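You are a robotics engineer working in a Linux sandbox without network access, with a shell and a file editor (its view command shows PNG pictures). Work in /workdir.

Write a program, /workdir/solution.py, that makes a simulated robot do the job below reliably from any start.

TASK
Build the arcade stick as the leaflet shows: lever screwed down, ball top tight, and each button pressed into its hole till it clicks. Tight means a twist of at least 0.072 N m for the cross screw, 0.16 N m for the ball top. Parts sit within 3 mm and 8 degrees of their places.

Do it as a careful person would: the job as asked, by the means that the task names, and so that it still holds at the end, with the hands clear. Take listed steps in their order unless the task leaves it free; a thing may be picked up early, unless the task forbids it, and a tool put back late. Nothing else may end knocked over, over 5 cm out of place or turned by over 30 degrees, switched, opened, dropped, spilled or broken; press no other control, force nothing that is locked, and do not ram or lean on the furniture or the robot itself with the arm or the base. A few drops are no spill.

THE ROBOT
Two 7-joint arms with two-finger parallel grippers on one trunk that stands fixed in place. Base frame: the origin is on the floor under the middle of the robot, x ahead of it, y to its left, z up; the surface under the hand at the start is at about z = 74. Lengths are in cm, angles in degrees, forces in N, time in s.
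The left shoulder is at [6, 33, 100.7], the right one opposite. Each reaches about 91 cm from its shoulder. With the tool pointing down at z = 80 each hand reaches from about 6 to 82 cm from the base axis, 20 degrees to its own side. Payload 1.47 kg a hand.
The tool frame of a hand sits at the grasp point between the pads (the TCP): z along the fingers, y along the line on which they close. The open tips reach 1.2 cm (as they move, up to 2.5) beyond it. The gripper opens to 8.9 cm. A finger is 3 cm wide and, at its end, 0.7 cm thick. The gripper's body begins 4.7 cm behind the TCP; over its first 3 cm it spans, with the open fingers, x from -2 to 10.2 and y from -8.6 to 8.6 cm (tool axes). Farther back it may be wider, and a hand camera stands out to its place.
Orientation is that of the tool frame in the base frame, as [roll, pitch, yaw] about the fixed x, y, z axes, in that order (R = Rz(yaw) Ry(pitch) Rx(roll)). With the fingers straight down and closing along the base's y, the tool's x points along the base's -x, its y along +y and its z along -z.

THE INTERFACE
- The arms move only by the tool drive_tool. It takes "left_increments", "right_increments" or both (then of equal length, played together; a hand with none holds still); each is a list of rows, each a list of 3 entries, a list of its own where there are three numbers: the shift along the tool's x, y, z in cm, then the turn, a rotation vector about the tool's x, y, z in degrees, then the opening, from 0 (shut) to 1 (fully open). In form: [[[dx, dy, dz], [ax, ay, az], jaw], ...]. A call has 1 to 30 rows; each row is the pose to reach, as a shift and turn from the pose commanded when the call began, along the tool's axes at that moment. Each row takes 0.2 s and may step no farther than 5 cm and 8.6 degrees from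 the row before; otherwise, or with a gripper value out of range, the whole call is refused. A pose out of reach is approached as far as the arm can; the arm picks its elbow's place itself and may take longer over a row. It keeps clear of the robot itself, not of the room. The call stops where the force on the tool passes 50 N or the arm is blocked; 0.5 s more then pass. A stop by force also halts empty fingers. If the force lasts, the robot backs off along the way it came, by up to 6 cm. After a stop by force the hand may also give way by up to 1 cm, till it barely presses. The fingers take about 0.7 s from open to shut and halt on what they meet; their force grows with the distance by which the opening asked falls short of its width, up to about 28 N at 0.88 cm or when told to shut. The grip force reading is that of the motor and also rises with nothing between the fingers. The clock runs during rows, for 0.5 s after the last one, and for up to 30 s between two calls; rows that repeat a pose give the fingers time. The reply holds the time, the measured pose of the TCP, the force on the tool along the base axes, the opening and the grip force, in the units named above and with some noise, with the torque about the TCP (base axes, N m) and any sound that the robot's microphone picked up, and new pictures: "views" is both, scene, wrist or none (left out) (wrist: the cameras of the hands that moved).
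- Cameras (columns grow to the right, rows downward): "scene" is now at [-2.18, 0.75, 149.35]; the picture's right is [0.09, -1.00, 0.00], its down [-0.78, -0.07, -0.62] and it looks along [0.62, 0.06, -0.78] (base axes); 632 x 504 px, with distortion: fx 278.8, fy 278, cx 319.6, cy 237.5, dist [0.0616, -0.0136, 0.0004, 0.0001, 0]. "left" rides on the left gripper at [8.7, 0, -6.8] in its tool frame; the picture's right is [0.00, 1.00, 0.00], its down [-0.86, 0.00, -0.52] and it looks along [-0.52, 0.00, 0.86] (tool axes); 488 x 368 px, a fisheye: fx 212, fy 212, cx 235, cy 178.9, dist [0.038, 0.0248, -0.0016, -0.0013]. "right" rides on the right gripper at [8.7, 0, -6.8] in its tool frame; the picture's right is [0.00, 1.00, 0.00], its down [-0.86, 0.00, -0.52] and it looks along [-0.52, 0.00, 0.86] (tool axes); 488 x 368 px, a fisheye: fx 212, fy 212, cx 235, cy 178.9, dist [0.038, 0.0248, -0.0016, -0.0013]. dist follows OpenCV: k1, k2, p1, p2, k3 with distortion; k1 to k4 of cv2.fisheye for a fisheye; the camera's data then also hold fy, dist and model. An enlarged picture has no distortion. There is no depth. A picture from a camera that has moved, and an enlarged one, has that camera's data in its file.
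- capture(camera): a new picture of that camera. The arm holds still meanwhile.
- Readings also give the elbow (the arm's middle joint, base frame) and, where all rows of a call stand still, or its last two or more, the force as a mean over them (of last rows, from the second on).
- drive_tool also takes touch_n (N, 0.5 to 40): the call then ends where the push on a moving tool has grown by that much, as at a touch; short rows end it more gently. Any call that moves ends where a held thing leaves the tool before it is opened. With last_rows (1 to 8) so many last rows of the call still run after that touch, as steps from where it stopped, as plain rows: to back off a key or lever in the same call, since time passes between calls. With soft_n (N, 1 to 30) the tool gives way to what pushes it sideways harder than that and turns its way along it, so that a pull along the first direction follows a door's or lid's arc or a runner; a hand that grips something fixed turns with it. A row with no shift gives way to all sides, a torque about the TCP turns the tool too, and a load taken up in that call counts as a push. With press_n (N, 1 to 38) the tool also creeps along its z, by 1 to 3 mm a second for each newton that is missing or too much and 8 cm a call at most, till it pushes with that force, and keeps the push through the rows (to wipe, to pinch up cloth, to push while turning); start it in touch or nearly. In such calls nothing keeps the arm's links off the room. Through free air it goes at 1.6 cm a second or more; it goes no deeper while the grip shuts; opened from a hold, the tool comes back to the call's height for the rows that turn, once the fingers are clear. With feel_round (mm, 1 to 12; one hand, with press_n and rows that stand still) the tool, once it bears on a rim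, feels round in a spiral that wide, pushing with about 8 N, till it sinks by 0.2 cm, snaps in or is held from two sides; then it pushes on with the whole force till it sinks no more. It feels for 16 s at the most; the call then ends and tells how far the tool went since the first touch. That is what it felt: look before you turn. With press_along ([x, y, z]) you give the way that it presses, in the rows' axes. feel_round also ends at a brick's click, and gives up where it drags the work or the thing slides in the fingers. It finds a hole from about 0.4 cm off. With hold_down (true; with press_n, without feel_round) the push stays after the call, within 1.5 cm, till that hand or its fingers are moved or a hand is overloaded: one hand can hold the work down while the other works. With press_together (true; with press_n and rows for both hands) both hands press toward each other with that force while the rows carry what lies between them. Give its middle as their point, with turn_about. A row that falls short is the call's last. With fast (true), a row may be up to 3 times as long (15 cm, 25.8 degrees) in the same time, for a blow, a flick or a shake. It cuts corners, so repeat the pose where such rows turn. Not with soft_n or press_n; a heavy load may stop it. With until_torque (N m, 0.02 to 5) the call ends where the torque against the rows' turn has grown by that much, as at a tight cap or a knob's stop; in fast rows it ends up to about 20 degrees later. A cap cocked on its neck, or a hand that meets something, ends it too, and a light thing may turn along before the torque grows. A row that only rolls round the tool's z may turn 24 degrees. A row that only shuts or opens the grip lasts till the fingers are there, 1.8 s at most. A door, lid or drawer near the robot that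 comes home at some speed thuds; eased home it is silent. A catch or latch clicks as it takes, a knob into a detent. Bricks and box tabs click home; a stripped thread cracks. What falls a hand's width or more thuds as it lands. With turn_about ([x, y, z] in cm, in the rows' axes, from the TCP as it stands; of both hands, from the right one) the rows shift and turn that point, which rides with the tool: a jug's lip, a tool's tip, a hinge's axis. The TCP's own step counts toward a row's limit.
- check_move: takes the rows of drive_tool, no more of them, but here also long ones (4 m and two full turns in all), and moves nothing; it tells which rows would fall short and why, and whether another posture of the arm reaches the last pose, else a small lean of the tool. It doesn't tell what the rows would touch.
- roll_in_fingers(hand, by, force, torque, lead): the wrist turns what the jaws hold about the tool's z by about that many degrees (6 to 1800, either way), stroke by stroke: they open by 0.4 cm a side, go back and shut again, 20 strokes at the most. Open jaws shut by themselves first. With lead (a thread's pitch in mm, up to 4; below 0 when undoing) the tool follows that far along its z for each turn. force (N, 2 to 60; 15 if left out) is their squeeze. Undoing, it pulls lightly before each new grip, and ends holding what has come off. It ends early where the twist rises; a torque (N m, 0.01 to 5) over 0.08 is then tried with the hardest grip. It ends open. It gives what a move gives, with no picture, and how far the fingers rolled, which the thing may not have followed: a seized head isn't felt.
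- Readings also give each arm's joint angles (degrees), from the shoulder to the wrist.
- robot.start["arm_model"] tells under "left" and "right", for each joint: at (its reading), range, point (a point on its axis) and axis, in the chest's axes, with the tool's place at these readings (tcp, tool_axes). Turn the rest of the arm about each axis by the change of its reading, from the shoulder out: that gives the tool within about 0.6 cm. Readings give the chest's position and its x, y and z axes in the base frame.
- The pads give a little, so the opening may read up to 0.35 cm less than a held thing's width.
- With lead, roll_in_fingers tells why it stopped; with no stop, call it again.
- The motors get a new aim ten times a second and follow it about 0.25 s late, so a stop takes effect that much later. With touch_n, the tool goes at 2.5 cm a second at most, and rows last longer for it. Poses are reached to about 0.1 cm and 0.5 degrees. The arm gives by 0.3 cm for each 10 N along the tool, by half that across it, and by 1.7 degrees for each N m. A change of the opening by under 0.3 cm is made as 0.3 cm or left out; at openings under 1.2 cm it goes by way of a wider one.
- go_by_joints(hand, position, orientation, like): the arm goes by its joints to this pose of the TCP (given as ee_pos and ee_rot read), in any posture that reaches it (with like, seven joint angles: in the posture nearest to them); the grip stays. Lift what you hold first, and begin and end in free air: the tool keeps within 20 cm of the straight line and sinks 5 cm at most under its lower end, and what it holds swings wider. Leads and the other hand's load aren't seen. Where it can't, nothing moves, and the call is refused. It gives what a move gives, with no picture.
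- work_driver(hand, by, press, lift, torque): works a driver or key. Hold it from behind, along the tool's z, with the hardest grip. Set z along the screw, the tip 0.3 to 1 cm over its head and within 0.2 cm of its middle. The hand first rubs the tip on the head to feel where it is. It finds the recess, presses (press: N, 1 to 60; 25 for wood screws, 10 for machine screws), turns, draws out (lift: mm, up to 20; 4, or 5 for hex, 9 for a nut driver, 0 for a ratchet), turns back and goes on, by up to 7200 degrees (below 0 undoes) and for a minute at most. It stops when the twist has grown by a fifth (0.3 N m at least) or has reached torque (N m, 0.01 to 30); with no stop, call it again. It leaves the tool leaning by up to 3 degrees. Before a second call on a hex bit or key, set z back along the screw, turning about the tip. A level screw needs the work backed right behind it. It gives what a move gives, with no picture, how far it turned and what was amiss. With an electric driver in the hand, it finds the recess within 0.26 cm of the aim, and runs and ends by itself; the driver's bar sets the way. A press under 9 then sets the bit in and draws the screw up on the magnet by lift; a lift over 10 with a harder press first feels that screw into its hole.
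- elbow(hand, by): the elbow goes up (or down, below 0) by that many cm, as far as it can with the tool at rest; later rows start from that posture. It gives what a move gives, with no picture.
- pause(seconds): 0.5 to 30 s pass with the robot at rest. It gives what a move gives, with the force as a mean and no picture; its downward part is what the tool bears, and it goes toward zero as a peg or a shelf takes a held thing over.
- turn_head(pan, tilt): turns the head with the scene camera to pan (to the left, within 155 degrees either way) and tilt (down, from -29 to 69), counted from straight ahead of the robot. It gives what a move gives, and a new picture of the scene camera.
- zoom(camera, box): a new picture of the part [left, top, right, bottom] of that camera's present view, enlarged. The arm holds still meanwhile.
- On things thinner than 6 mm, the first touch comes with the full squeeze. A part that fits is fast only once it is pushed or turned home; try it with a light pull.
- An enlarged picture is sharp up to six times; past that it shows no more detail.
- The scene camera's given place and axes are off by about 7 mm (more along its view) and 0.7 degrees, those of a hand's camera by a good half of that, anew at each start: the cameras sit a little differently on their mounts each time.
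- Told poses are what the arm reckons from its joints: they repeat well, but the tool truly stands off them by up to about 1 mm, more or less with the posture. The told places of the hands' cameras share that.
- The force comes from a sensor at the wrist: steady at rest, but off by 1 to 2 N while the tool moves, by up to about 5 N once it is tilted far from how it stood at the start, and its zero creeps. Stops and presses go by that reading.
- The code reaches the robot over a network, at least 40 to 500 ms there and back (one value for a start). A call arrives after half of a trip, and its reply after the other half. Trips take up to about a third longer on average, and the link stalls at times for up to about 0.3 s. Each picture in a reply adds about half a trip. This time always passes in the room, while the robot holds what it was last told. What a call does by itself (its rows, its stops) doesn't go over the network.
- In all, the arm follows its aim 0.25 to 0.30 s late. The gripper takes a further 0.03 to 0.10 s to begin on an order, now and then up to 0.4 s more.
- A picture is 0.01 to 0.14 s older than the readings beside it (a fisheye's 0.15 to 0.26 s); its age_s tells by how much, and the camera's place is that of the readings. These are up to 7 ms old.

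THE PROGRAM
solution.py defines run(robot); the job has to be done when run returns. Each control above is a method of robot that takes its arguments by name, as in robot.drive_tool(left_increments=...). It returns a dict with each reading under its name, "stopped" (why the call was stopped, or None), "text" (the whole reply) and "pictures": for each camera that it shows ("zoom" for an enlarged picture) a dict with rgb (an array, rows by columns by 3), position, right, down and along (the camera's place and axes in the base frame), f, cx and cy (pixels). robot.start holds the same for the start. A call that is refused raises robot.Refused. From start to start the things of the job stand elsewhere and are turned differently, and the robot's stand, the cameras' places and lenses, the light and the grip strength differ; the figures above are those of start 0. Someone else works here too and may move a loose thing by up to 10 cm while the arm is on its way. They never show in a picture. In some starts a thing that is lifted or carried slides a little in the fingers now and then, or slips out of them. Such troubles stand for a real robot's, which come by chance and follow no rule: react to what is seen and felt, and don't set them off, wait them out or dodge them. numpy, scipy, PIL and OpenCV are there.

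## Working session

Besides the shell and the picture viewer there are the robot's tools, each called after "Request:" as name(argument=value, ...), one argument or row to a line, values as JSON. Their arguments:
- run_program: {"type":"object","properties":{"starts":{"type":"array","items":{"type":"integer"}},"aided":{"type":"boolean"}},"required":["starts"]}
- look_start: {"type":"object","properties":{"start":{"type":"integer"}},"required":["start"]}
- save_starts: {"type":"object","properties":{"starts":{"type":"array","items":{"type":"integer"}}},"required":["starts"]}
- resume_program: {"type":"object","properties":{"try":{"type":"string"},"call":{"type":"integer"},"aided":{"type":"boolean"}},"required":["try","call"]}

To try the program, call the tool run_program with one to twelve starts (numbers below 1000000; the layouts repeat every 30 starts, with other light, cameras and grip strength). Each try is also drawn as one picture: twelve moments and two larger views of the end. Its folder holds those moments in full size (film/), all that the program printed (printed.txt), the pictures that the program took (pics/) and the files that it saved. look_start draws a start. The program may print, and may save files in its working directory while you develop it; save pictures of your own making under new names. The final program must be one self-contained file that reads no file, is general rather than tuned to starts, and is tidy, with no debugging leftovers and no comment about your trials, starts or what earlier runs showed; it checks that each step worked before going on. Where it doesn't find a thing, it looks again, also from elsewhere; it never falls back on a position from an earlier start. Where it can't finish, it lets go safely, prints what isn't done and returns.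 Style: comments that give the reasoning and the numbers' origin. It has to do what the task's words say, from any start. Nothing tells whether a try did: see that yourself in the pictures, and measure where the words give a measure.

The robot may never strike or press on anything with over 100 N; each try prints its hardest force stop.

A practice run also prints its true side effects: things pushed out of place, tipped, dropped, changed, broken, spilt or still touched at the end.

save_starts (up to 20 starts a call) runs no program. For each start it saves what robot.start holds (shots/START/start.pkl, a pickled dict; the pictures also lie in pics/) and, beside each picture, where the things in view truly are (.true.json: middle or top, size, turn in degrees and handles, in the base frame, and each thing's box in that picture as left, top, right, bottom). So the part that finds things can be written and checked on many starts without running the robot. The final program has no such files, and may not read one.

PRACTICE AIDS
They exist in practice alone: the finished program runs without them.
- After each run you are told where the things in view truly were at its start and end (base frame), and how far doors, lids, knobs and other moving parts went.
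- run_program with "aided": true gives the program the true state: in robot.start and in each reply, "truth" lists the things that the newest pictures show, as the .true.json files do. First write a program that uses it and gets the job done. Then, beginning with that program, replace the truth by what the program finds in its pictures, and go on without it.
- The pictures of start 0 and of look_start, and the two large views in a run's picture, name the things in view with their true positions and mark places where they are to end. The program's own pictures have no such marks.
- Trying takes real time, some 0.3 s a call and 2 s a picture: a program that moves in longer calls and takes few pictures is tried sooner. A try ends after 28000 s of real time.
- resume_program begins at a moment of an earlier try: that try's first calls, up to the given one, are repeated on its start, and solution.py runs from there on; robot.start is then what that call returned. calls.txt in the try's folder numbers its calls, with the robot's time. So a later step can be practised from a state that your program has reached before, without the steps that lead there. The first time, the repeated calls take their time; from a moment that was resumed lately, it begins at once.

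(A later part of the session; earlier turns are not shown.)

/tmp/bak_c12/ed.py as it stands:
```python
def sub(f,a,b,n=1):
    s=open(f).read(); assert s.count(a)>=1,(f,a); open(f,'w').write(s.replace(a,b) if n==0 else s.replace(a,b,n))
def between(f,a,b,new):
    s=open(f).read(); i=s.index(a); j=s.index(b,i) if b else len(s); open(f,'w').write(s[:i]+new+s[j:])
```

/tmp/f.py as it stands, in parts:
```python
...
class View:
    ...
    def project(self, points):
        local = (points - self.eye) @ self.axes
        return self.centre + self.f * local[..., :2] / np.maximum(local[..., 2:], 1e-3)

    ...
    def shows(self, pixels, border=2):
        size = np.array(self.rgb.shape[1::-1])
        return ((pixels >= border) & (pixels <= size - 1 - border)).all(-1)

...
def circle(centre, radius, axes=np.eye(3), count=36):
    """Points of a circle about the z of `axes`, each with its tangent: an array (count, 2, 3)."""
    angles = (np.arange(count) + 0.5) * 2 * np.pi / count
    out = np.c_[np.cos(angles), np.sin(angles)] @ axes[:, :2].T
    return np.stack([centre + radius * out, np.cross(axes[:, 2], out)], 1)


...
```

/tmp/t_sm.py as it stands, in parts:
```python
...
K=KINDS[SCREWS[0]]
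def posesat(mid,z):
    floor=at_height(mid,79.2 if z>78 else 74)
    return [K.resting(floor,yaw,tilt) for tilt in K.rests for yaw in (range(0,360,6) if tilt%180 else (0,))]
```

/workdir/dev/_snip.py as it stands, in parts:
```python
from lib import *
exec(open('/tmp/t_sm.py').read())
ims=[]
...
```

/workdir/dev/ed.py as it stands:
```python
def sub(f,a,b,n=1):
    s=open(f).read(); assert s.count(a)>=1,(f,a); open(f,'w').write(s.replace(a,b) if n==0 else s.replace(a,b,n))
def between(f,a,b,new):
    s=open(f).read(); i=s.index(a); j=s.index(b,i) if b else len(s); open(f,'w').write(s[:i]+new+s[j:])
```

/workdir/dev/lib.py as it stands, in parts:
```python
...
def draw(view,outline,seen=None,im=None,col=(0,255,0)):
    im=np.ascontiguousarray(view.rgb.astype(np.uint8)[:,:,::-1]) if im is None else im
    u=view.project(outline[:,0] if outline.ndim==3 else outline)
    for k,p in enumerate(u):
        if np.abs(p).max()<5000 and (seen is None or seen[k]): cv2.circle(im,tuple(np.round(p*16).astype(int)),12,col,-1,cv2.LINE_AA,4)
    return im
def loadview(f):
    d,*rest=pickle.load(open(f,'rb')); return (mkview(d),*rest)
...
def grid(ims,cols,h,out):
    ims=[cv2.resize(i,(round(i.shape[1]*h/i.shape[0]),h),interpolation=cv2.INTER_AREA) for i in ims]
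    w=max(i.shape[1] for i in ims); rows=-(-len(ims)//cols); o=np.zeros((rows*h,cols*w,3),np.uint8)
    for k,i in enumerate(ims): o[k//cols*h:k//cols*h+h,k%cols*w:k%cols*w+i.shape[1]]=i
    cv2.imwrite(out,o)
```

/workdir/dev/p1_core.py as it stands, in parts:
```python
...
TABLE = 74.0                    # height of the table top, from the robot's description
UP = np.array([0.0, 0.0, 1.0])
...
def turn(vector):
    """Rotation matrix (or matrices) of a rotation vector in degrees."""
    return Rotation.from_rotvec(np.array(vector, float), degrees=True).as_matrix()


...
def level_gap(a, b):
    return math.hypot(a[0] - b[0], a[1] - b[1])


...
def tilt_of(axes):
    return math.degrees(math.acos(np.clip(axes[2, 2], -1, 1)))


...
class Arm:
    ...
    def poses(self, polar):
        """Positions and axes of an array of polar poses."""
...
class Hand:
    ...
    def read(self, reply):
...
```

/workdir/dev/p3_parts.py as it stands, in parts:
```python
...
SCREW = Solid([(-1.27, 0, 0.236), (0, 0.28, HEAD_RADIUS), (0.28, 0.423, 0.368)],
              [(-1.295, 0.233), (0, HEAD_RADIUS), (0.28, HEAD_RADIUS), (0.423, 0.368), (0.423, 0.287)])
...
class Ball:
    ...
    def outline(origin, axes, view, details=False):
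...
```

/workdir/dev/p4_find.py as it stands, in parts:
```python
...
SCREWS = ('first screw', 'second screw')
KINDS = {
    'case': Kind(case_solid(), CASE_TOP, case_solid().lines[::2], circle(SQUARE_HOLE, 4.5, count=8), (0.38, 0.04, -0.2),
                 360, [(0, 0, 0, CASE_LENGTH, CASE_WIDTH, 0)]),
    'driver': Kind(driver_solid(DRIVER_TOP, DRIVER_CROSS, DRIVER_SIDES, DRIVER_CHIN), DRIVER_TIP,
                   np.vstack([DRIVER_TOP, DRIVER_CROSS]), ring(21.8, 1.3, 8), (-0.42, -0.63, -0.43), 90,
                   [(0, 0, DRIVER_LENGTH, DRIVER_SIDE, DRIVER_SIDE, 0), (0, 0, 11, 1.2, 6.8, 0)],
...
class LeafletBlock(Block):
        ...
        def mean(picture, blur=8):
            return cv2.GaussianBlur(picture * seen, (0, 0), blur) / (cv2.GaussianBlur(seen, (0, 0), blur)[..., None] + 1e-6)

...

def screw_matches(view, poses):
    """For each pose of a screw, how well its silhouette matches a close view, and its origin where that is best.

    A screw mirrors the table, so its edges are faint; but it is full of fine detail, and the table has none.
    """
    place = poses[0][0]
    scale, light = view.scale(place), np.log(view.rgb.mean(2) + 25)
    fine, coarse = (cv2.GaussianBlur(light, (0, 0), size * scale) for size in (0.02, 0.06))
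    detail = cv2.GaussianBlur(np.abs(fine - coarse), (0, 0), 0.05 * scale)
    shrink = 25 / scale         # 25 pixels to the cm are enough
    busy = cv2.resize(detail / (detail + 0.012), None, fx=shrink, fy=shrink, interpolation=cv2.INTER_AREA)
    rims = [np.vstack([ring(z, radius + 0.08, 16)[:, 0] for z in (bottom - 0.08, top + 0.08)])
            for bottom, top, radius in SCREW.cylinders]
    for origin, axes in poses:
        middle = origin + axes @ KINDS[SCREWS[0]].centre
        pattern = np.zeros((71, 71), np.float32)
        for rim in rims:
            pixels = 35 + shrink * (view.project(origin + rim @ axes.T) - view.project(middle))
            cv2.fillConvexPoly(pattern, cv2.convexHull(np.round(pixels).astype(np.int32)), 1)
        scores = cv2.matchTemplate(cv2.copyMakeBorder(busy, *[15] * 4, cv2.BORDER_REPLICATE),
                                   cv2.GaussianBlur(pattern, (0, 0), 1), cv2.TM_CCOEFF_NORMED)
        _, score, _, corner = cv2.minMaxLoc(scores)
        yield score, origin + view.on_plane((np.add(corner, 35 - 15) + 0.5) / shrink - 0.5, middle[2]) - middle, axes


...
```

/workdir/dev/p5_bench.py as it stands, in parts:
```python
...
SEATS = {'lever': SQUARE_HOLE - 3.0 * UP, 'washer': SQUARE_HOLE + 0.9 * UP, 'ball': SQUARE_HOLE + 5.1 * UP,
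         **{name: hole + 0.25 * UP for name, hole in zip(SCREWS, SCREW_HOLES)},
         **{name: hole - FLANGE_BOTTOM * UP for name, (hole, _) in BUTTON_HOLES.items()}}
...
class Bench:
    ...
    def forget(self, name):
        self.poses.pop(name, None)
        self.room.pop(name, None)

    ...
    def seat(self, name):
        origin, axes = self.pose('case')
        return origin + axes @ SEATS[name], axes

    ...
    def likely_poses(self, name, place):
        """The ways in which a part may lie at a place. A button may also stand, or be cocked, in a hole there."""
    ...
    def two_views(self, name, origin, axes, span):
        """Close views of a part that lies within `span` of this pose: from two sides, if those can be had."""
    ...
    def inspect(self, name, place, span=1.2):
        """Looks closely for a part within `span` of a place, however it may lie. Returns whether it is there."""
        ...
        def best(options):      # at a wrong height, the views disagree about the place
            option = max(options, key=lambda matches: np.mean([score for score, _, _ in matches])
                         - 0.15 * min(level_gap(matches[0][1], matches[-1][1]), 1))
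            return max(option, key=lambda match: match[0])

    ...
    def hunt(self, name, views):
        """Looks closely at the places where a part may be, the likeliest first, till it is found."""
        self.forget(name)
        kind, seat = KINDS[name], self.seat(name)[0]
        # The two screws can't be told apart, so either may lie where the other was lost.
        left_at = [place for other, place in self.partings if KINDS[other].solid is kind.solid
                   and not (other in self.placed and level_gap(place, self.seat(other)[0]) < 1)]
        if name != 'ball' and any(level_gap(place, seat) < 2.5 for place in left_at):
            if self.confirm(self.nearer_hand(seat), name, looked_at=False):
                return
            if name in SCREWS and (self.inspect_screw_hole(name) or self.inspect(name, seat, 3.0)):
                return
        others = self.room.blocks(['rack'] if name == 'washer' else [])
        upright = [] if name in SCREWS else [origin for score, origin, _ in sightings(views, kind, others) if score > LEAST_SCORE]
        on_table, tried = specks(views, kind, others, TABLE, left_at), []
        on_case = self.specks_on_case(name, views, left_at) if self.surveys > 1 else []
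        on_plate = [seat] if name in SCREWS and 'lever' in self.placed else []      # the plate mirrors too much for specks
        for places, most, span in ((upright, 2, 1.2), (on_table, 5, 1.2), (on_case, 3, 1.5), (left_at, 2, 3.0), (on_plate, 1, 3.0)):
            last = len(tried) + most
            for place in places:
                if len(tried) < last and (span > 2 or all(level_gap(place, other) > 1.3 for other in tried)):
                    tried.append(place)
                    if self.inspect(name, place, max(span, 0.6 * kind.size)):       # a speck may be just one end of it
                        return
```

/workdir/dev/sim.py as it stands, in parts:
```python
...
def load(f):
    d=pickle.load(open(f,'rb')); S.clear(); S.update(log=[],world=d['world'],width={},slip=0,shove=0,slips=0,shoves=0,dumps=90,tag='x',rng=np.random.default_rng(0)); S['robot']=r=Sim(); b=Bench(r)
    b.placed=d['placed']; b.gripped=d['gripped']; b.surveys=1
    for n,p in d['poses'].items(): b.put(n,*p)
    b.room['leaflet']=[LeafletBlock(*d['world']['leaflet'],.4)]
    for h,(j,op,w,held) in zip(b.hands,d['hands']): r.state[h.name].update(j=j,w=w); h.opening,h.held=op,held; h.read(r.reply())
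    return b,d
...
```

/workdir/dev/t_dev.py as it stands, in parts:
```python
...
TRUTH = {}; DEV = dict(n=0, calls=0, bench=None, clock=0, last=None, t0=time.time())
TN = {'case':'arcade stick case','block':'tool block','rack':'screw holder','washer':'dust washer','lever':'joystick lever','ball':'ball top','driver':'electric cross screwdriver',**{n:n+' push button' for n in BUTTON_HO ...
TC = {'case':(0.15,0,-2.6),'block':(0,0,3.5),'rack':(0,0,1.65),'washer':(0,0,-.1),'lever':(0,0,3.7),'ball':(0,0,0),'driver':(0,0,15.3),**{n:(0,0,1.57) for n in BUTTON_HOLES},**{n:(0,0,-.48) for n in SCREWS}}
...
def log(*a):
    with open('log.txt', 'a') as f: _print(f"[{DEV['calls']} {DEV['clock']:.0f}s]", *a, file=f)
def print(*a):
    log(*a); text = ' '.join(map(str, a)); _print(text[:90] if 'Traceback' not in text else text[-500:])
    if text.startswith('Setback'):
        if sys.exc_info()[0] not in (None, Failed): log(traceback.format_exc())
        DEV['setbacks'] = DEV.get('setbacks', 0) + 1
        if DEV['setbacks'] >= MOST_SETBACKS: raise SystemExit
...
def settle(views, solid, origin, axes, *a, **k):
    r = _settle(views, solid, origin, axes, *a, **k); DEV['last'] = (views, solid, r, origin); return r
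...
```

View /tmp/a.jpg

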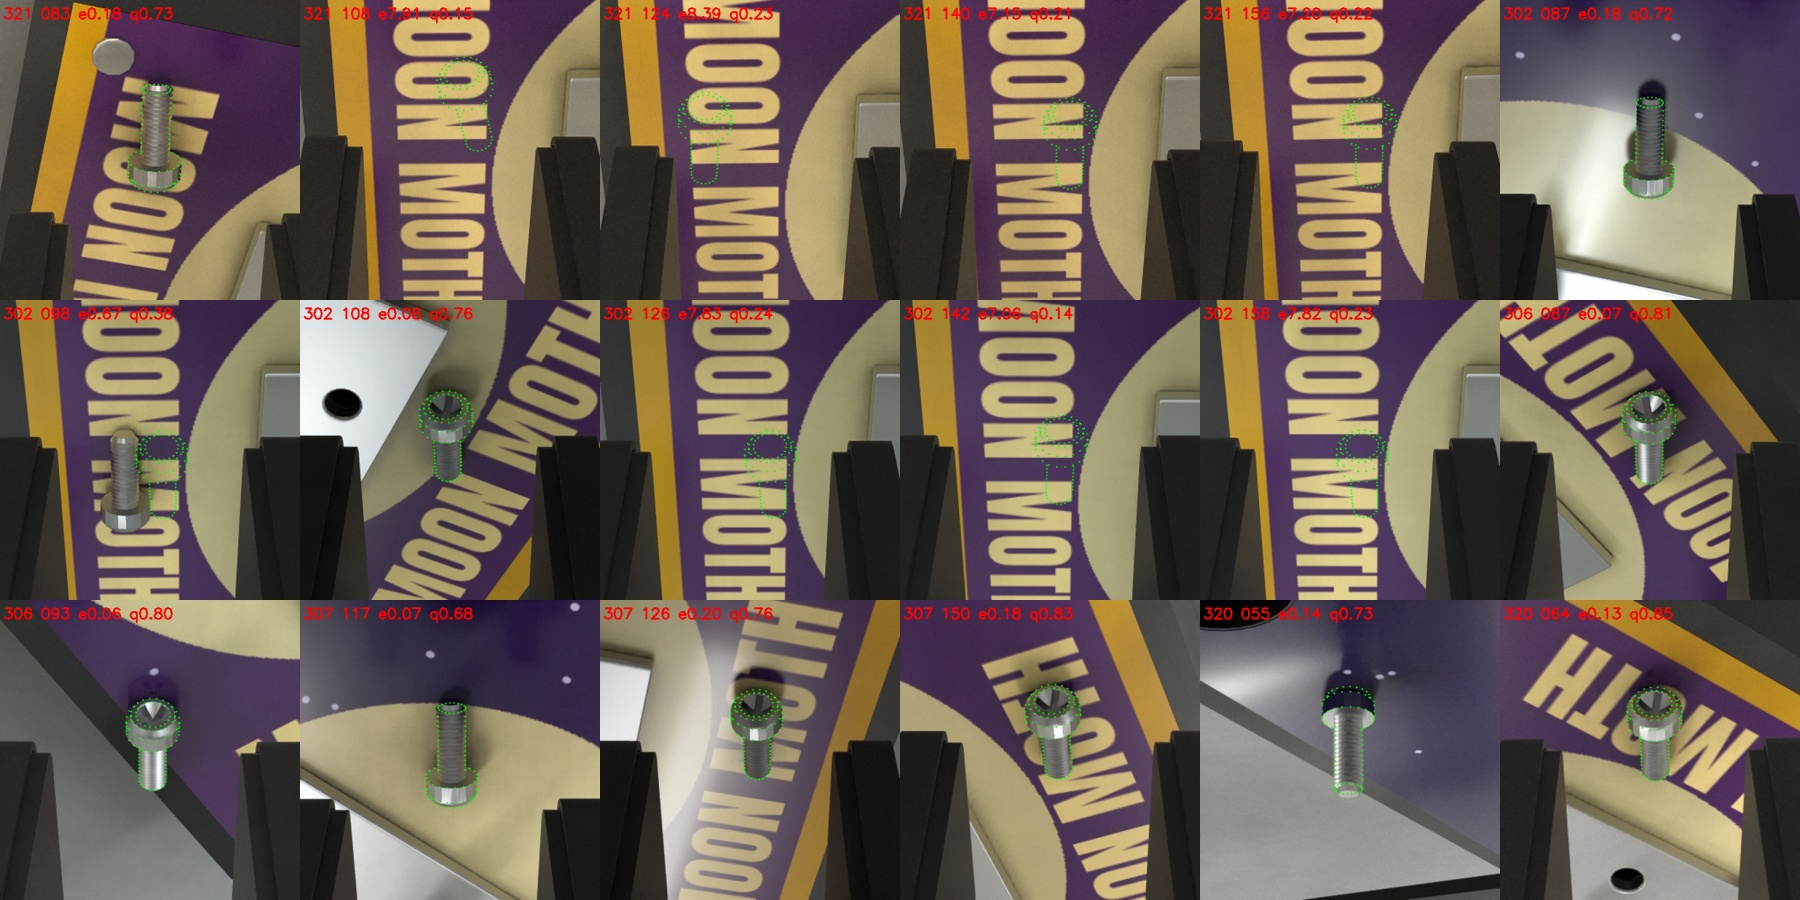

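```bash
cd /workdir/runs/059_start302; awk '/^\[(7[0-9][0-9]|8[0-9][0-9]|9[0-9][0-9]|11[01][0-9]|112[0-9]) /' log.txt | grep -v "inspect \(red\|ball\)\|False" | cut -c1-220 | head -50
```

```text
[710 1357s]  inspect first screw [58.09  9.47 79.2 ] True #74 q 0.53 err [-0.01  0.09  0.08] tilt 80.0/80
[710 1357s]  on case second screw [[51.4, 14.4], [58.6, 10.6], [58.6, 13.0], [61.4, 13.4]]
[750 1481s]  inspect second screw [54.77 15.04 79.45] True #86 q 0.31 err [0.35 1.03 0.3 ] tilt 80.0/80
[750 1481s]  survey []
[754 1501s]  sight l first screw #87 q 0.71 err [-0.02  0.1   0.08] tilt 80.0/80
[756 1506s]   lower touch off [0.07 0.03 0.35] F [-0.5  0.9 -0.1]
[757 1508s]  grip first screw l lean 0 reach 57 w 0.89 at [58.23  9.27 81.73]
[761 1518s]   lower touch off [ 0.03 -0.03  0.26] F [-0.8  0.7 -0.2]
[763 1522s]  set down [39.05 14.37 80.55]
[765 1525s]  flipped left [-90.4  37.2  97.3 159.7 -48.2  19.5 -19.2] [-28.  37.  83. -16. -19. -41.]
[771 1534s]  inspect first screw [39.   14.92 74.37] True #89 q 0.48 err [ 0.02 -0.03 -0.  ] tilt 80.0/80
[775 1538s]  sight l first screw #90 q 0.69 err [-0.02 -0.07  0.02] tilt 80.0/80
[777 1543s]   lower touch off [ 0.03 -0.01  0.41] F [-0.6  0.6  0.1]
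[778 1545s]  grip first screw l lean 0 reach 37 w 0.89 at [39.05 16.46 76.53]
[783 1554s]  sight l case #91 q 1.00 err [-0.08 -0.04  0.06] tilt 0.0/0 yaw 0.3
[793 1570s]  held first screw #92 q 0.86 hold [-1.09 -0.04  2.06] z [ 0.29  0.01 -0.96] err [-0.01 -0.04 -0.02] tilt 16.9/17
[801 1579s]  held first screw #93 q 0.87 hold [-1.06 -0.03  2.05] z [ 0.25  0.01 -0.97] err [-0.06 -0.09  0.04] tilt 14.7/15
[809 1588s]  held first screw #94 q 0.79 hold [-1.06 -0.02  2.04] z [ 0.09  0.01 -1.  ] err [-0.02 -0.05  0.  ] tilt 5.3/6
[814 1600s]  held first screw #95 q 0.81 hold [-1.01  0.03  1.99] z [ 0.09  0.   -1.  ] err [-0.01  0.02  0.01] tilt 0.2/1
[818 1602s]  sight l case #96 q 0.99 err [-0.09 -0.07  0.06] tilt 0.0/0 yaw 0.4
[823 1610s]   lower free off [-0.03  0.01 -0.05] F [-0.1  1.8  0.2]
[829 1618s]  seat first screw True h 0.47 #97 q 0.68 err [-0.07  0.02 -0.  ] tilt 0.0/0
[829 1618s] STEP set_screw_in second screw (real 1695)
[833 1625s]  sight l second screw #98 q 0.38 err [0.61 0.21 0.3 ] tilt 80.0/80
[835 1630s]   lower touch off [-0.   -0.04  0.34] F [-0.6  0.8 -0.1]
[837 1634s]  grip second screw l lean 0 reach 49 w 2.19 at [51.84 16.4  81.94]
[837 1634s] Setback: the fingers did not get hold of the second screw.
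[924 1744s]  sight l driver #99 q 0.78 err [-0.1  -0.03  0.04] tilt 0.0/0 tip [-0.2  -0.03  0.04] yaw -0.1
[924 1744s]  on case red []
[932 1778s]  on case ball []
[941 1798s]  on case second screw [[53.3, 14.6], [57.8, 8.9], [58.7, 13.1], [61.3, -6.6]]
[949 1813s]  inspect second screw [53.26 14.57 79.2 ] True #107 q 0.20 err [-0.1   0.03  0.17] tilt 80.0/80
[949 1813s]  survey []
[953 1830s]  sight l second screw #108 q 0.76 err [-0.06 -0.01  0.18] tilt 80.0/80
[955 1835s]   lower touch off [ 0.02 -0.06  0.52] F [-0.5  0.6  0.6]
[956 1837s]  grip second screw l lean 0 reach 52 w 0.89 at [53.92 13.07 82.  ]
[961 1844s]  sight l case #109 q 1.00 err [0.02 0.05 0.02] tilt 0.0/0 yaw 0.4
[967 1857s] !! drive_tool stopped in row 8 (left hand): the held thing left the tool; the commanded pose is now the measured one None
[968 1858s] Setback: the second screw has slipped out of the fingers.
[1121 2150s]  inspect second screw [54.71 15.06 79.45] True #125 q 0.31 err [-3.72 -6.4   5.54] tilt 80.0/80
[1121 2150s]  survey []
[1126 2173s]  sight l second screw #126 q 0.24 err [-3.29 -7.18  5.53] tilt 80.0/80
[1126 2173s]  grip second screw l lean 0 reach 48 w 2.19 at [51.47 17.2  86.03]
[1126 2173s] Setback: the second screw is not where it was.
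```

```bash
cd /workdir/dev && python3 - <<'E'
from ed import *
sub('p4_find.py','''def screw_matches(view, poses):
    """For each pose of a screw, how well its silhouette matches a close view, and its origin where that is best.

    A screw mirrors the table, so its edges are faint; but it is full of fine detail, and the table has none.
    """
    place = poses[0][0]
    scale, light = view.scale(place), np.log(view.rgb.mean(2) + 25)
    fine, coarse = (cv2.GaussianBlur(light, (0, 0), size * scale) for size in (0.02, 0.06))
    detail = cv2.GaussianBlur(np.abs(fine - coarse), (0, 0), 0.05 * scale)
    shrink = 25 / scale         # 25 pixels to the cm are enough
    busy = cv2.resize(detail / (detail + 0.012), None, fx=shrink, fy=shrink, interpolation=cv2.INTER_AREA)
''','''def screw_matches(view, poses, holes):
    """For each pose of a screw, how well its silhouette matches a close view, and its origin where that is best.

    A screw mirrors the table, so its edges are faint; but it is full of fine detail, and the table has none.
    The case's print has, but isn't grey. The screws' `holes` would pass for heads, so they are blanked out.
    """
    scale, light, logs = view.scale(poses[0][0]), np.log(view.rgb.mean(2) + 25), np.log(view.rgb + 10)
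    fine, coarse = (cv2.GaussianBlur(light, (0, 0), size * scale) for size in (0.02, 0.06))
    detail = cv2.GaussianBlur(np.abs(fine - coarse), (0, 0), 0.05 * scale)
    colour = cv2.GaussianBlur(np.linalg.norm(logs - logs[..., 1:2], axis=2), (0, 0), 0.04 * scale)
    busy = detail / (detail + 0.012) * np.exp(-(colour / 0.28) ** 2)
    for pixel in view.project(np.array(holes)):
        if view.shows(pixel, -50):
            cv2.circle(busy, pixel.astype(int).tolist(), int(0.55 * scale), 0.15, -1)
    shrink = 25 / scale         # 25 pixels to the cm are enough
    busy = cv2.resize(busy, None, fx=shrink, fy=shrink, interpolation=cv2.INTER_AREA)
''')
E
cat <<'E' | ./r.sh
exec(open('/tmp/t_sm.py').read())
D=pickle.load(open('/tmp/ds059.pkl','rb'))
res={};ims=[]
for f,mid,z,t in D:
    v,_,_,_,T=loadview(f)
    if v.scale(mid)<30: continue
    cs=T['arcade stick case']; Ac=turn(cs['yaw']*UP); oc=np.array(cs['centre'])-Ac@[.15,0,-2.6]
    holes=[oc+Ac@SEATS[n] for n in SCREWS]
    s,o,A=max(screw_matches(v,posesat(mid,z),holes),key=lambda m:m[0])
    c=o+A@K.centre
    t2=[x for x in t if v.shows(v.project(np.array(x['centre'])),0.9*v.scale(mid)) and abs(x['centre'][2]-z)<1.5 and x['tilt']>60]
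    hit=any(level_gap(c,np.array(x['centre']))<.5 for x in t)
    res.setdefault(('case' if z>78 else 'table','hit' if hit else 'miss' if t2 else 'none'),[]).append(round(s,2))
    if z>78 and ((hit and s<.72) or (not hit and s>.56)):
        im=draw(v,*SCREW.outline(o,A,v,True)[:2]); cv2.putText(im,f'{s:.2f} t{tilt_of(A):.0f}',(5,30),0,1,(0,0,255),2); ims.append(im)
for k in sorted(res): print(' ',k,sorted(res[k]))
grid(ims,6,260,'/tmp/a.jpg')
E
```

```text
  ('case', 'hit') [0.54, 0.58, 0.6, 0.63, 0.64, 0.69, 0.71, 0.74, 0.74, 0.74, 0.75, 0.75, 0.75, 0.76, 0.76, 0.77, 0.77, 0.78, 0.78, 0.78, 0.78, 0.79, 0.79, 0.79, 0.8, 0.81, 0.82, 0.82, 0.82, 0.82, 0.83, 0.84, 0.87]
  ('case', 'miss') [0.76]
  ('case', 'none') [0.38, 0.4, 0.41, 0.41, 0.41, 0.41, 0.45, 0.46, 0.47, 0.47, 0.48, 0.48, 0.49, 0.49, 0.5, 0.5, 0.51, 0.51, 0.52, 0.52, 0.52, 0.52, 0.52, 0.52, 0.53, 0.54, 0.54, 0.54, 0.55, 0.55, 0.56, 0.57, 0.58, 0.59, 0.6]
  ('table', 'hit') [0.77, 0.83, 0.85, 0.88, 0.89, 0.89, 0.89, 0.9, 0.9, 0.91, 0.91, 0.91, 0.91, 0.91, 0.92, 0.92, 0.92, 0.92, 0.92, 0.92, 0.92, 0.92, 0.92, 0.92, 0.93, 0.93, 0.93, 0.93, 0.93, 0.93, 0.93, 0.93, 0.93, 0.93, 0.93, 0.93, 0.94, 0.94, 0.94, 0.94, 0.94, 0.94, 0.94, 0.94, 0.94, 0.94, 0.94, 0.94, 0.94, 0.94, 0.94, 0.94, 0.94, 0.94, 0.95, 0.95]
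  ('table', 'none') [0.24, 0.25, 0.25, 0.25, 0.25, 0.26, 0.27, 0.28, 0.28, 0.29, 0.3, 0.3, 0.32, 0.34, 0.49, 0.53, 0.55, 0.56, 0.57]
```

View /tmp/a.jpg

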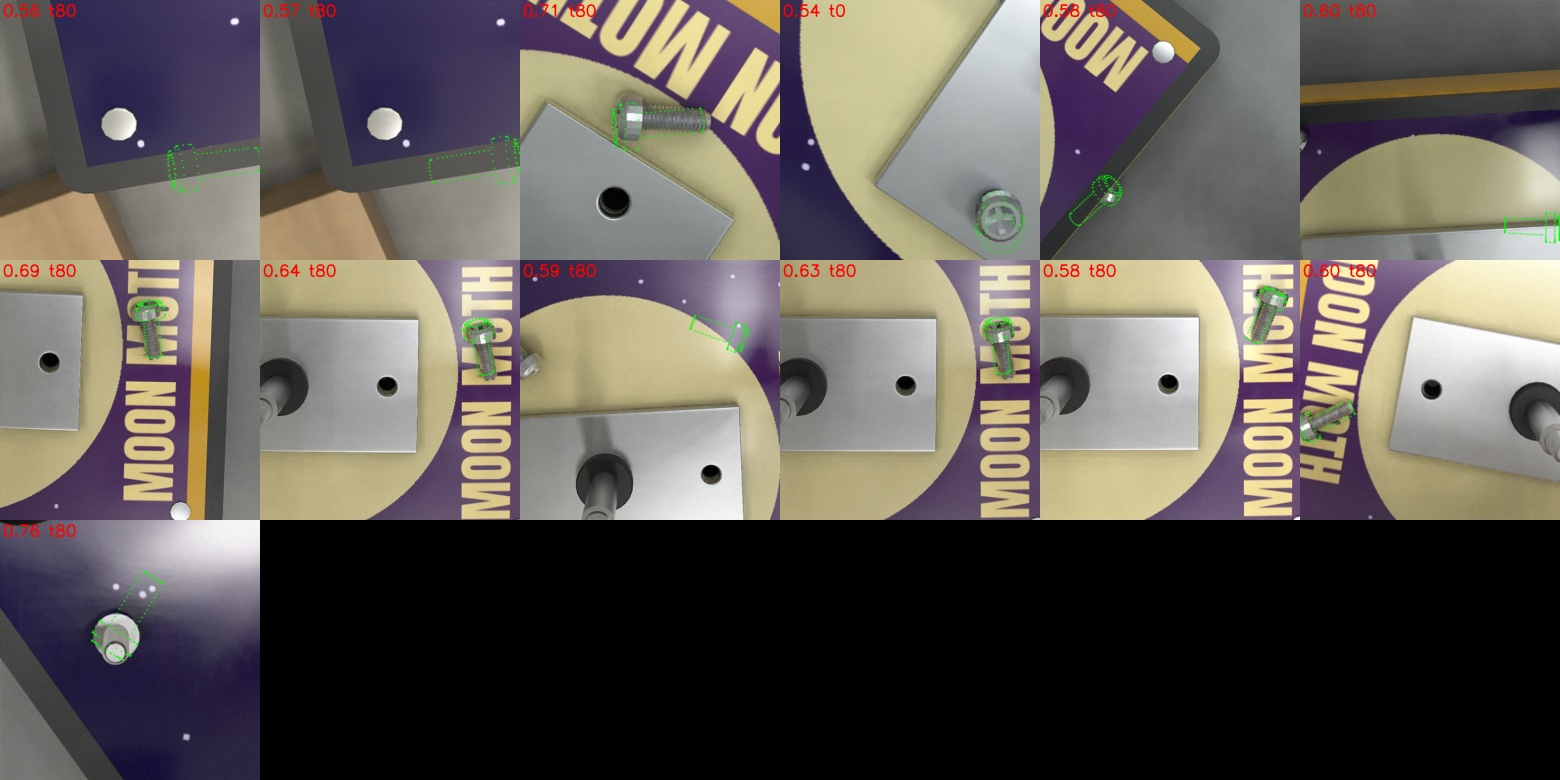

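```bash
cd /workdir/dev && python3 - <<'E'
from ed import *
between('p5_bench.py','''        if name in SCREWS:
            score, origin, axes = best(''','''        else:
            # A rough match''','''        if name in SCREWS:
            holes = [self.seat(screw)[0] for screw in SCREWS]
            score, origin, axes = best(zip(*(screw_matches(view, poses, holes) for view in views)))
            origin, axes, _ = settle(views, SCREW, origin, axes, np.diag([0.08, 0.08, 0.04]), [3 * UP], (0.1, 0.06, 0.03))
            # On the table a screw matches by 0.9 and other things by up to 0.7; on the case, by 0.78 and 0.6.
            there = score > (0.67 if floor > TABLE else 0.76)
''')
E
sed -n '/def inspect(self/,/def scan/p' p5_bench.py; cat ed.py
```

```text
    def inspect(self, name, place, span=1.2):
        """Looks closely for a part within `span` of a place, however it may lie. Returns whether it is there."""
        self.forget(name)
        kind, poses, floor = KINDS[name], self.likely_poses(name, place), self.floor(place)[2]
        views = self.two_views(name, *poses[0], span)
        if not views:
            return False
        for view in views:
            view.floor = floor - 0.1

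        def best(options):      # at a wrong height, the views disagree about the place
            option = max(options, key=lambda matches: np.mean([score for score, _, _ in matches])
                         - 0.15 * min(level_gap(matches[0][1], matches[-1][1]), 1))
            return max(option, key=lambda match: match[0])

        def fitted(origin, axes):
            cocked = name in BUTTON_HOLES and origin[2] < floor - 0.2
            turns = 5 * LEVEL if cocked else [3 * UP] if kind.period or kind.nearest_rest(axes) == 85 else []
            origin, axes, _ = settle(views, kind.solid, origin, axes, np.diag([0.2, 0.2, 0.3 if cocked else 0.05]),
                                     turns, (0.3, 0.15, 0.08), kind.middle)
            # Each posture of the arm has its own small error, so each view is judged by itself.
            shares = [settle([view], kind.solid, search(view, kind.solid, [(origin, axes)], 0.3, 0.05)[1], axes,
                             0.08 * np.eye(3), [], (0.12, 0.06))[2] for view in views]
            return min(shares), origin, axes

        if name in SCREWS:
            holes = [self.seat(screw)[0] for screw in SCREWS]
            score, origin, axes = best(zip(*(screw_matches(view, poses, holes) for view in views)))
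            origin, axes, _ = settle(views, SCREW, origin, axes, np.diag([0.08, 0.08, 0.04]), [3 * UP], (0.1, 0.06, 0.03))
            # On the table a screw matches by 0.9 and other things by up to 0.7; on the case, by 0.78 and 0.6.
            there = score > (0.67 if floor > TABLE else 0.76)
        else:
            # A rough match can't tell one end of a button from the other, so each way of lying is fitted.
            ways = [[pose for pose in poses if kind.nearest_rest(pose[1]) == tilt] for tilt in kind.rests]
            grain = 0.15 if name == 'lever' else 0.08
            share, origin, axes = max((fitted(*best(zip(*(trials(view, kind.solid, way, span, grain) for view in views)))[1:])
                                       for way in ways if way), key=lambda fit: fit[0])
            there = share > least_share(name)
        # It must not be a neighbour that was taken for it.
        foot = at_height(origin + axes @ kind.middle, floor + 0.2)
        if there and self.room.distance(foot, skip=['case', 'rack', 'lever', 'washer']) > 0.1:
            self.put(name, origin, axes)
        return name in self.poses

    # ---- looking the whole table over

    def scan(self, places):
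def sub(f,a,b,n=1):
    s=open(f).read(); assert s.count(a)>=1,(f,a); open(f,'w').write(s.replace(a,b) if n==0 else s.replace(a,b,n))
def between(f,a,b,new):
    s=open(f).read(); i=s.index(a); j=s.index(b,i) if b else len(s); open(f,'w').write(s[:i]+new+s[j:])
```

```bash
cd /workdir/dev && python3 - <<'E'
from ed import *
sub('p5_bench.py','''        """Looks closely for a part within `span` of a place, however it may lie. Returns whether it is there."""
        self.forget(name)
        kind, poses, floor = KINDS[name], self.likely_poses(name, place), self.floor(place)[2]
        views = self.two_views(name, *poses[0], span)
        if not views:
            return False
''','''        """Looks closely for a part within `span` of a place, however it may lie.

        Returns whether it is there; None if no camera can get a close view of the place.
        """
        self.forget(name)
        kind, poses, floor = KINDS[name], self.likely_poses(name, place), self.floor(place)[2]
        views = self.two_views(name, *poses[0], span)
        if not views:
            return None
''')
sub('p5_bench.py','''            there = score > (0.67 if floor > TABLE else 0.76)
''','''            there = score > (0.67 if floor > TABLE else 0.76) and floor < self.floor(origin + axes @ kind.centre)[2] + 1
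''')
between('p5_bench.py','''            last = len(tried) + most
''',None,'''            for place in places[:3 * most]:
                if most and (span > 2 or all(level_gap(place, other) > 1.3 for other in tried)):
                    tried.append(place)
                    found = self.inspect(name, place, max(span, 0.6 * kind.size))       # a speck may be just one end of it
                    if found:
                        return
                    most -= found is not None
''')
E
tail -25 p5_bench.py; cat dev.sh; cat extra.py | head -5
```

```text
    def hunt(self, name, views):
        """Looks closely at the places where a part may be, the likeliest first, till it is found."""
        self.forget(name)
        kind, seat = KINDS[name], self.seat(name)[0]
        # The two screws can't be told apart, so either may lie where the other was lost.
        left_at = [place for other, place in self.partings if KINDS[other].solid is kind.solid
                   and not (other in self.placed and level_gap(place, self.seat(other)[0]) < 1)]
        if name != 'ball' and any(level_gap(place, seat) < 2.5 for place in left_at):
            if self.confirm(self.nearer_hand(seat), name, looked_at=False):
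                return
            if name in SCREWS and (self.inspect_screw_hole(name) or self.inspect(name, seat, 3.0)):
                return
        others = self.room.blocks(['rack'] if name == 'washer' else [])
        upright = [] if name in SCREWS else [origin for score, origin, _ in sightings(views, kind, others) if score > LEAST_SCORE]
        on_table, tried = specks(views, kind, others, TABLE, left_at), []
        on_case = self.specks_on_case(name, views, left_at) if self.surveys > 1 else []
        on_plate = [seat] if name in SCREWS and 'lever' in self.placed else []      # the plate mirrors too much for specks
        for places, most, span in ((upright, 2, 1.2), (on_table, 5, 1.2), (on_case, 3, 1.5), (left_at, 2, 3.0), (on_plate, 1, 3.0)):
            for place in places[:3 * most]:
                if most and (span > 2 or all(level_gap(place, other) > 1.3 for other in tried)):
                    tried.append(place)
                    found = self.inspect(name, place, max(span, 0.6 * kind.size))       # a speck may be just one end of it
                    if found:
                        return
                    most -= found is not None
#!/bin/bash
# dev.sh [run_dir step [stop]] -> solution.py with instrumentation; prints the call to resume from
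cd /workdir/dev; cat p?_*.py t_dev.py > /workdir/solution.py
if [ -n "$1" ]; then python3 - "$@" <<'P'
import sys,pickle,base64,glob
d=glob.glob(f'/workdir/runs/{sys.argv[1]}*')[0]; k=int(sys.argv[2]); b=open(f'{d}/s{k:02d}.pkl','rb').read()
open('/workdir/solution.py','a').write(f"import base64\nRESUME=({k},pickle.loads(base64.b64decode({base64.b64encode(b)!r})))\nSTOP_AT={sys.argv[3] if len(sys.argv)>3 else 99}\n")
print(d,'call',pickle.loads(b)['calls'])
P
fi
[ -f extra.py ] && cat extra.py >> /workdir/solution.py
python3 undef.py /workdir/solution.py; echo built

_ssu = stand_screw_up
def stand_screw_up(bench, hand):
    rng = DEV.setdefault('rng', np.random.default_rng(int(abs(bench.pose('case')[0][0] * 1e5)) % 100000))
    k = DEV['drops'] = DEV.get('drops', 0) + 1
```

```bash
cd /workdir/dev && sed -i 's/for place in places\[:3 \* most\]:/for place in places:/' p5_bench.py && ./dev.sh
```

```text
built
```

Request:
run_program(
  starts=[321,302,303,310],
  aided=true,
)

```text
start 321: the program ran to its end; ended at 2582 s after 1515 calls; force stops 0; side effects: none; picture: runs/060_start321/film.png
truly, at the start (base frame, cm): arcade stick case middle [61.3, -1.7, 76.6], turned -88.0 degrees; joystick lever middle [82.1, 38.5, 77.7], turned -122.0 degrees; dust washer middle [70.1, 24.2, 76.9], turned -78.0 degrees; ball top middle [65.5, 34.7, 75.6], turned 81.0 degrees; pink push button middle [65.9, -22.5, 75.6], turned -178.0 degrees; white push button middle [45.1, -35.9, 75.6], turned 41.0 degrees; green push button middle [63.0, -35.2, 75.6], turned 26.0 degrees; blue push button middle [75.0, -9.2, 75.6], turned -71.0 degrees; red push button middle [52.0, -29.4, 75.6], turned -135.0 degrees; grey push button middle [73.3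, -20.1, 75.6], turned -45.0 degrees; orange push button middle [46.0, -10.3, 75.6], turned -150.0 degrees; yellow push button middle [75.9, -1.4, 75.6], turned 5.0 degrees; electric cross screwdriver middle [56.3, 30.0, 89.9], turned -57.0 degrees; way bar (green end pushed in: it drives in; red: o middle [56.0, 29.8, 84.8], slid to 0.5 (shut -0.5, open 0.5); electric cross screwdriver shaft middle [56.4, 30.1, 79.5], turned to -0.0 degrees (shut 0.0, open 360.0); tool block middle [56.4, 30.1, 77.5], turned -57.0 degrees
truly, at the end (base frame, cm): arcade stick case middle [61.3, -1.7, 76.6], turned -88.0 degrees; joystick lever middle [61.1, 6.4, 79.9], turned -89.0 degrees; dust washer middle [70.1, 24.2, 76.9], turned -78.0 degrees; cross screw middle [64.5, 6.5, 79.5], turned 135.0 degrees; cross screw middle [57.7, 6.3, 79.5], turned 59.0 degrees; ball top middle [65.5, 34.7, 75.6], turned 81.0 degrees; pink push button middle [65.9, -22.5, 75.6], turned -178.0 degrees; white push button middle [45.1, -35.9, 75.6], turned 41.0 degrees; green push button middle [63.0, -35.2, 75.6], turned 26.0 degrees; blue push button middle [75.0, -9.2, 75.6], turned -71.0 degrees; red push button middle [52.0, -29.4, 75.6], turned -135.0 degrees; grey push button middle [73.3, -20.1, 75.6], turned -45.0 degrees; orange push button middle [46.0, -10.3, 75.6], turned -150.0 degrees; yellow push button middle [75.9, -1.4, 75.6], turned 5.0 degrees; way bar (green end pushed in: it drives in; red: o middle [56.0, 29.8, 84.8], slid to 0.5 (shut -0.5, open 0.5); screw holder middle [70.4, 22.9, 75.6], turned -78.0 degrees
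truly, parts that move: way bar (green end pushed in: it drives in; red: o slides from -5 (shut) to 5 (open) mm: 5 at the start, 5 to 5 on the way, 5 at the end; electric cross screwdriver shaft turns from 0 (shut) to 360 (open) degrees: -0 at the start, -0 to -0 on the way, -0 at the end
Setback: test drop.
Setback: test drop.
Setback: the first screw is not where it was.
Setback: test put down.
Setback: test drop.
Setback: the second screw is nowhere to be seen.
Setback: the second screw is nowhere to be seen.

start 302: the program ran to its end; ended at 3270 s after 1904 calls; force stops 0; side effects: none; picture: runs/060_start302/film.png
truly, at the start (base frame, cm): arcade stick case middle [62.3, 7.8, 76.6], turned -89.0 degrees; joystick lever middle [38.1, 21.0, 77.7], turned 82.0 degrees; dust washer middle [60.7, 35.5, 76.9], turned -92.0 degrees; ball top middle [73.8, 49.9, 75.7], turned 94.0 degrees; pink push button middle [75.8, 9.8, 75.6], turned -180.0 degrees; white push button middle [74.4, -27.1, 75.6], turned 127.0 degrees; green push button middle [40.6, -9.7, 75.6], turned 108.0 degrees; blue push button middle [53.5, -17.5, 75.6], turned 113.0 degrees; red push button middle [46.3, 10.1, 75.6], turned 86.0 degrees; grey push button middle [56.0, -31.5, 75.6], turned 68.0 degrees; orange push button middle [65.3, -16.0, 75.6], turned 163.0 degrees; yellow push button middle [56.6, -24.6, 75.6], turned 90.0 degrees; electric cross screwdriver middle [48.9, 42.9, 89.9], turned -75.0 degrees; way bar (green end pushed in: it drives in; red: o middle [48.4, 42.8, 84.8], slid to 0.5 (shut -0.5, open 0.5); electric cross screwdriver shaft middle [49.0, 42.9, 79.5], turned to -0.0 degrees (shut 0.0, open 360.0); tool block middle [49.0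, 42.9, 77.5], turned -75.0 degrees
truly, at the end (base frame, cm): arcade stick case middle [59.1, 7.2, 76.6], turned -84.0 degrees; joystick lever middle [58.3, 15.3, 79.9], turned 97.0 degrees; dust washer middle [60.7, 35.5, 76.9], turned -92.0 degrees; cross screw middle [61.7, 15.7, 79.5], turned 33.0 degrees; ball top middle [73.8, 49.9, 75.7], turned 94.0 degrees; pink push button middle [75.8, 9.8, 75.6], turned -180.0 degrees; white push button middle [74.4, -27.1, 75.6], turned 127.0 degrees; green push button middle [40.6, -9.7, 75.6], turned 108.0 degrees; blue push button middle [53.5, -17.5, 75.6], turned 113.0 degrees; red push button middle [39.0, 3.0, 75.6], turned 74.0 degrees; grey push button middle [56.0, -31.5, 75.6], turned 68.0 degrees; orange push button middle [65.3, -16.0, 75.6], turned 163.0 degrees; yellow push button middle [56.6, -24.6, 75.6], turned 90.0 degrees; screw holder middle [60.6, 34.1, 75.6], turned -92.0 degrees; electric cross screwdriver middle [48.9, 42.9, 89.9], turned -75.0 degrees; way bar (green end pushed in: it drives in; red: o middle [48.4, 42.8, 84.8], slid to 0.5 (shut -0.5, open 0.5)
truly, parts that move: way bar (green end pushed in: it drives in; red: o slides from -5 (shut) to 5 (open) mm: 5 at the start, 5 to 5 on the way, 5 at the end; electric cross screwdriver shaft turns from 0 (shut) to 360 (open) degrees: -0 at the start, -0 to -0 on the way, -0 at the end
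Setback: test drop.
Setback: test drop.
Setback: the first screw has slipped out of the fingers.
Setback: test put down.
Setback: test drop.
Setback: the second screw is nowhere to be seen.
Setback: the second screw is nowhere to be seen.
Setback: the second screw is nowhere to be seen.

start 303: the program ran to its end; ended at 1820 s after 1276 calls; force stops 0; side effects: none; picture: runs/060_start303/film.png
truly, at the start (base frame, cm): arcade stick case middle [62.5, 3.0, 76.6], turned -90.0 degrees; joystick lever middle [46.5, 16.1, 77.7], turned -92.0 degrees; dust washer middle [65.8, 35.1, 76.9], turned -88.0 degrees; ball top middle [52.7, 23.0, 75.7], turned 91.0 degrees; pink push button middle [51.8, -16.7, 75.6], turned -2.0 degrees; white push button middle [75.8, -24.9, 75.6], turned 92.0 degrees; green push button middle [41.2, -12.2, 75.6], turned 25.0 degrees; blue push button middle [76.6, 11.4, 75.6], turned -56.0 degrees; red push button middle [75.4, 1.1, 75.6], turned 11.0 degrees; grey push button middle [61.4, -39.7, 75.6], turned -126.0 degrees; orange push button middle [67.6, -24.2, 75.6], turned 106.0 degrees; yellow push button middle [55.4, -32.7, 75.6], turned -44.0 degrees; electric cross screwdriver middle [55.0, 32.9, 89.9], turned -120.0 degrees; way bar (green end pushed in: it drives in; red: o middle [54.6, 33.1, 84.8], slid to 0.5 (shut -0.5, open 0.5); electric cross screwdriver shaft middle [55.1, 32.9, 79.5], turned to -0.0 degrees (shut 0.0, open 360.0); tool block middle [55.1, 32.8, 77.5], turned -120.0 degrees
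truly, at the end (base frame, cm): arcade stick case middle [60.5, 2.9, 76.6], turned -87.0 degrees; joystick lever middle [60.2, 11.0, 79.9], turned -88.0 degrees; dust washer middle [65.8, 35.1, 76.9], turned -88.0 degrees; cross screw middle [63.6, 11.1, 79.5], turned 80.0 degrees; cross screw middle [55.6, 11.3, 79.7], turned 114.0 degrees; ball top middle [52.7, 23.0, 75.7], turned 91.0 degrees; pink push button middle [51.8, -16.7, 75.6], turned -2.0 degrees; white push button middle [75.8, -24.9, 75.6], turned 92.0 degrees; green push button middle [41.2, -12.2, 75.6], turned 25.0 degrees; blue push button middle [76.6, 11.4, 75.6], turned -56.0 degrees; red push button middle [75.4, 1.1, 75.6], turned 11.0 degrees; grey push button middle [61.4, -39.7, 75.6], turned -126.0 degrees; orange push button middle [67.6, -24.2, 75.6], turned 106.0 degrees; yellow push button middle [55.4, -32.7, 75.6], turned -44.0 degrees; way bar (green end pushed in: it drives in; red: o middle [54.6, 33.1, 84.8], slid to 0.5 (shut -0.5, open 0.5); electric cross screwdriver middle [55.0, 32.9, 89.9], turned -120.0 degrees
truly, parts that move: way bar (green end pushed in: it drives in; red: o slides from -5 (shut) to 5 (open) mm: 5 at the start, 5 to 5 on the way, 5 at the end; electric cross screwdriver shaft turns from 0 (shut) to 360 (open) degrees: -0 at the start, -0 to -0 on the way, -0 at the end
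Setback: test drop.
Setback: test drop.
Setback: test put down.
Setback: test drop.
Setback: the fingers did not get hold of the second screw.
Setback: the second screw is not where it was.
Setback: the second screw is not where it was.
Setback: the second screw is not where it was.

start 310: the program ran to its end; ended at 1497 s after 944 calls; force stops 0; side effects: none; picture: runs/060_start310/film.png
truly, at the start (base frame, cm): arcade stick case middle [52.9, -5.6, 76.6], turned -109.0 degrees; joystick lever middle [53.6, 21.2, 77.7], turned 152.0 degrees; dust washer middle [75.9, 22.0, 76.9], turned -78.0 degrees; ball top middle [74.4, 34.7, 75.6], turned 37.0 degrees; pink push button middle [37.9, -32.7, 75.6], turned -60.0 degrees; white push button middle [48.0, -30.5, 75.6], turned 48.0 degrees; green push button middle [67.2, -35.1, 75.6], turned -30.0 degrees; blue push button middle [64.3, -26.3, 75.6], turned 92.0 degrees; red push button middle [57.1, -42.9, 75.6], turned 107.0 degrees; grey push button middle [72.8, -26.9, 75.6], turned -121.0 degrees; orange push button middle [58.9, -50.6, 75.6], turned -6.0 degrees; yellow push button middle [54.1, -27.6, 75.6], turned 17.0 degrees; electric cross screwdriver middle [51.4, 34.7, 89.9], turned -105.0 degrees; way bar (green end pushed in: it drives in; red: o middle [50.9, 34.8, 84.8], slid to 0.5 (shut -0.5, open 0.5); electric cross screwdriver shaft middle [51.4, 34.7, 79.5], turned to -0.0 degrees (shut 0.0, open 360.0); tool block middle [51.5, 34.7, 77.5], turned -105.0 degrees
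truly, at the end (base frame, cm): arcade stick case middle [52.9, -5.6, 76.6], turned -109.0 degrees; joystick lever middle [55.6, 2.1, 79.9], turned 70.0 degrees; dust washer middle [75.9, 22.0, 76.9], turned -78.0 degrees; cross screw middle [58.9, 0.9, 79.5], turned 128.0 degrees; cross screw middle [52.4, 3.1, 79.5], turned -126.0 degrees; ball top middle [74.4, 34.7, 75.6], turned 37.0 degrees; pink push button middle [37.9, -32.7, 75.6], turned -60.0 degrees; white push button middle [48.0, -30.5, 75.6], turned 48.0 degrees; green push button middle [67.2, -35.1, 75.6], turned -30.0 degrees; blue push button middle [64.3, -26.3, 75.6], turned 92.0 degrees; red push button middle [57.1, -42.9, 75.6], turned 107.0 degrees; grey push button middle [72.8, -26.9, 75.6], turned -121.0 degrees; orange push button middle [58.9, -50.6, 75.6], turned -6.0 degrees; yellow push button middle [54.1, -27.6, 75.6], turned 17.0 degrees; screw holder middle [76.2, 20.7, 75.6], turned -78.0 degrees; way bar (green end pushed in: it drives in; red: o middle [50.9, 34.8, 84.8], slid to 0.5 (shut -0.5, open 0.5)
truly, parts that move: way bar (green end pushed in: it drives in; red: o slides from -5 (shut) to 5 (open) mm: 5 at the start, 5 to 5 on the way, 5 at the end; electric cross screwdriver shaft turns from 0 (shut) to 360 (open) degrees: -0 at the start, -0 to -0 on the way, -0 at the end
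Setback: the first screw has slipped out of the fingers.
Setback: test drop.
Setback: test put down.
Setback: test drop.
```

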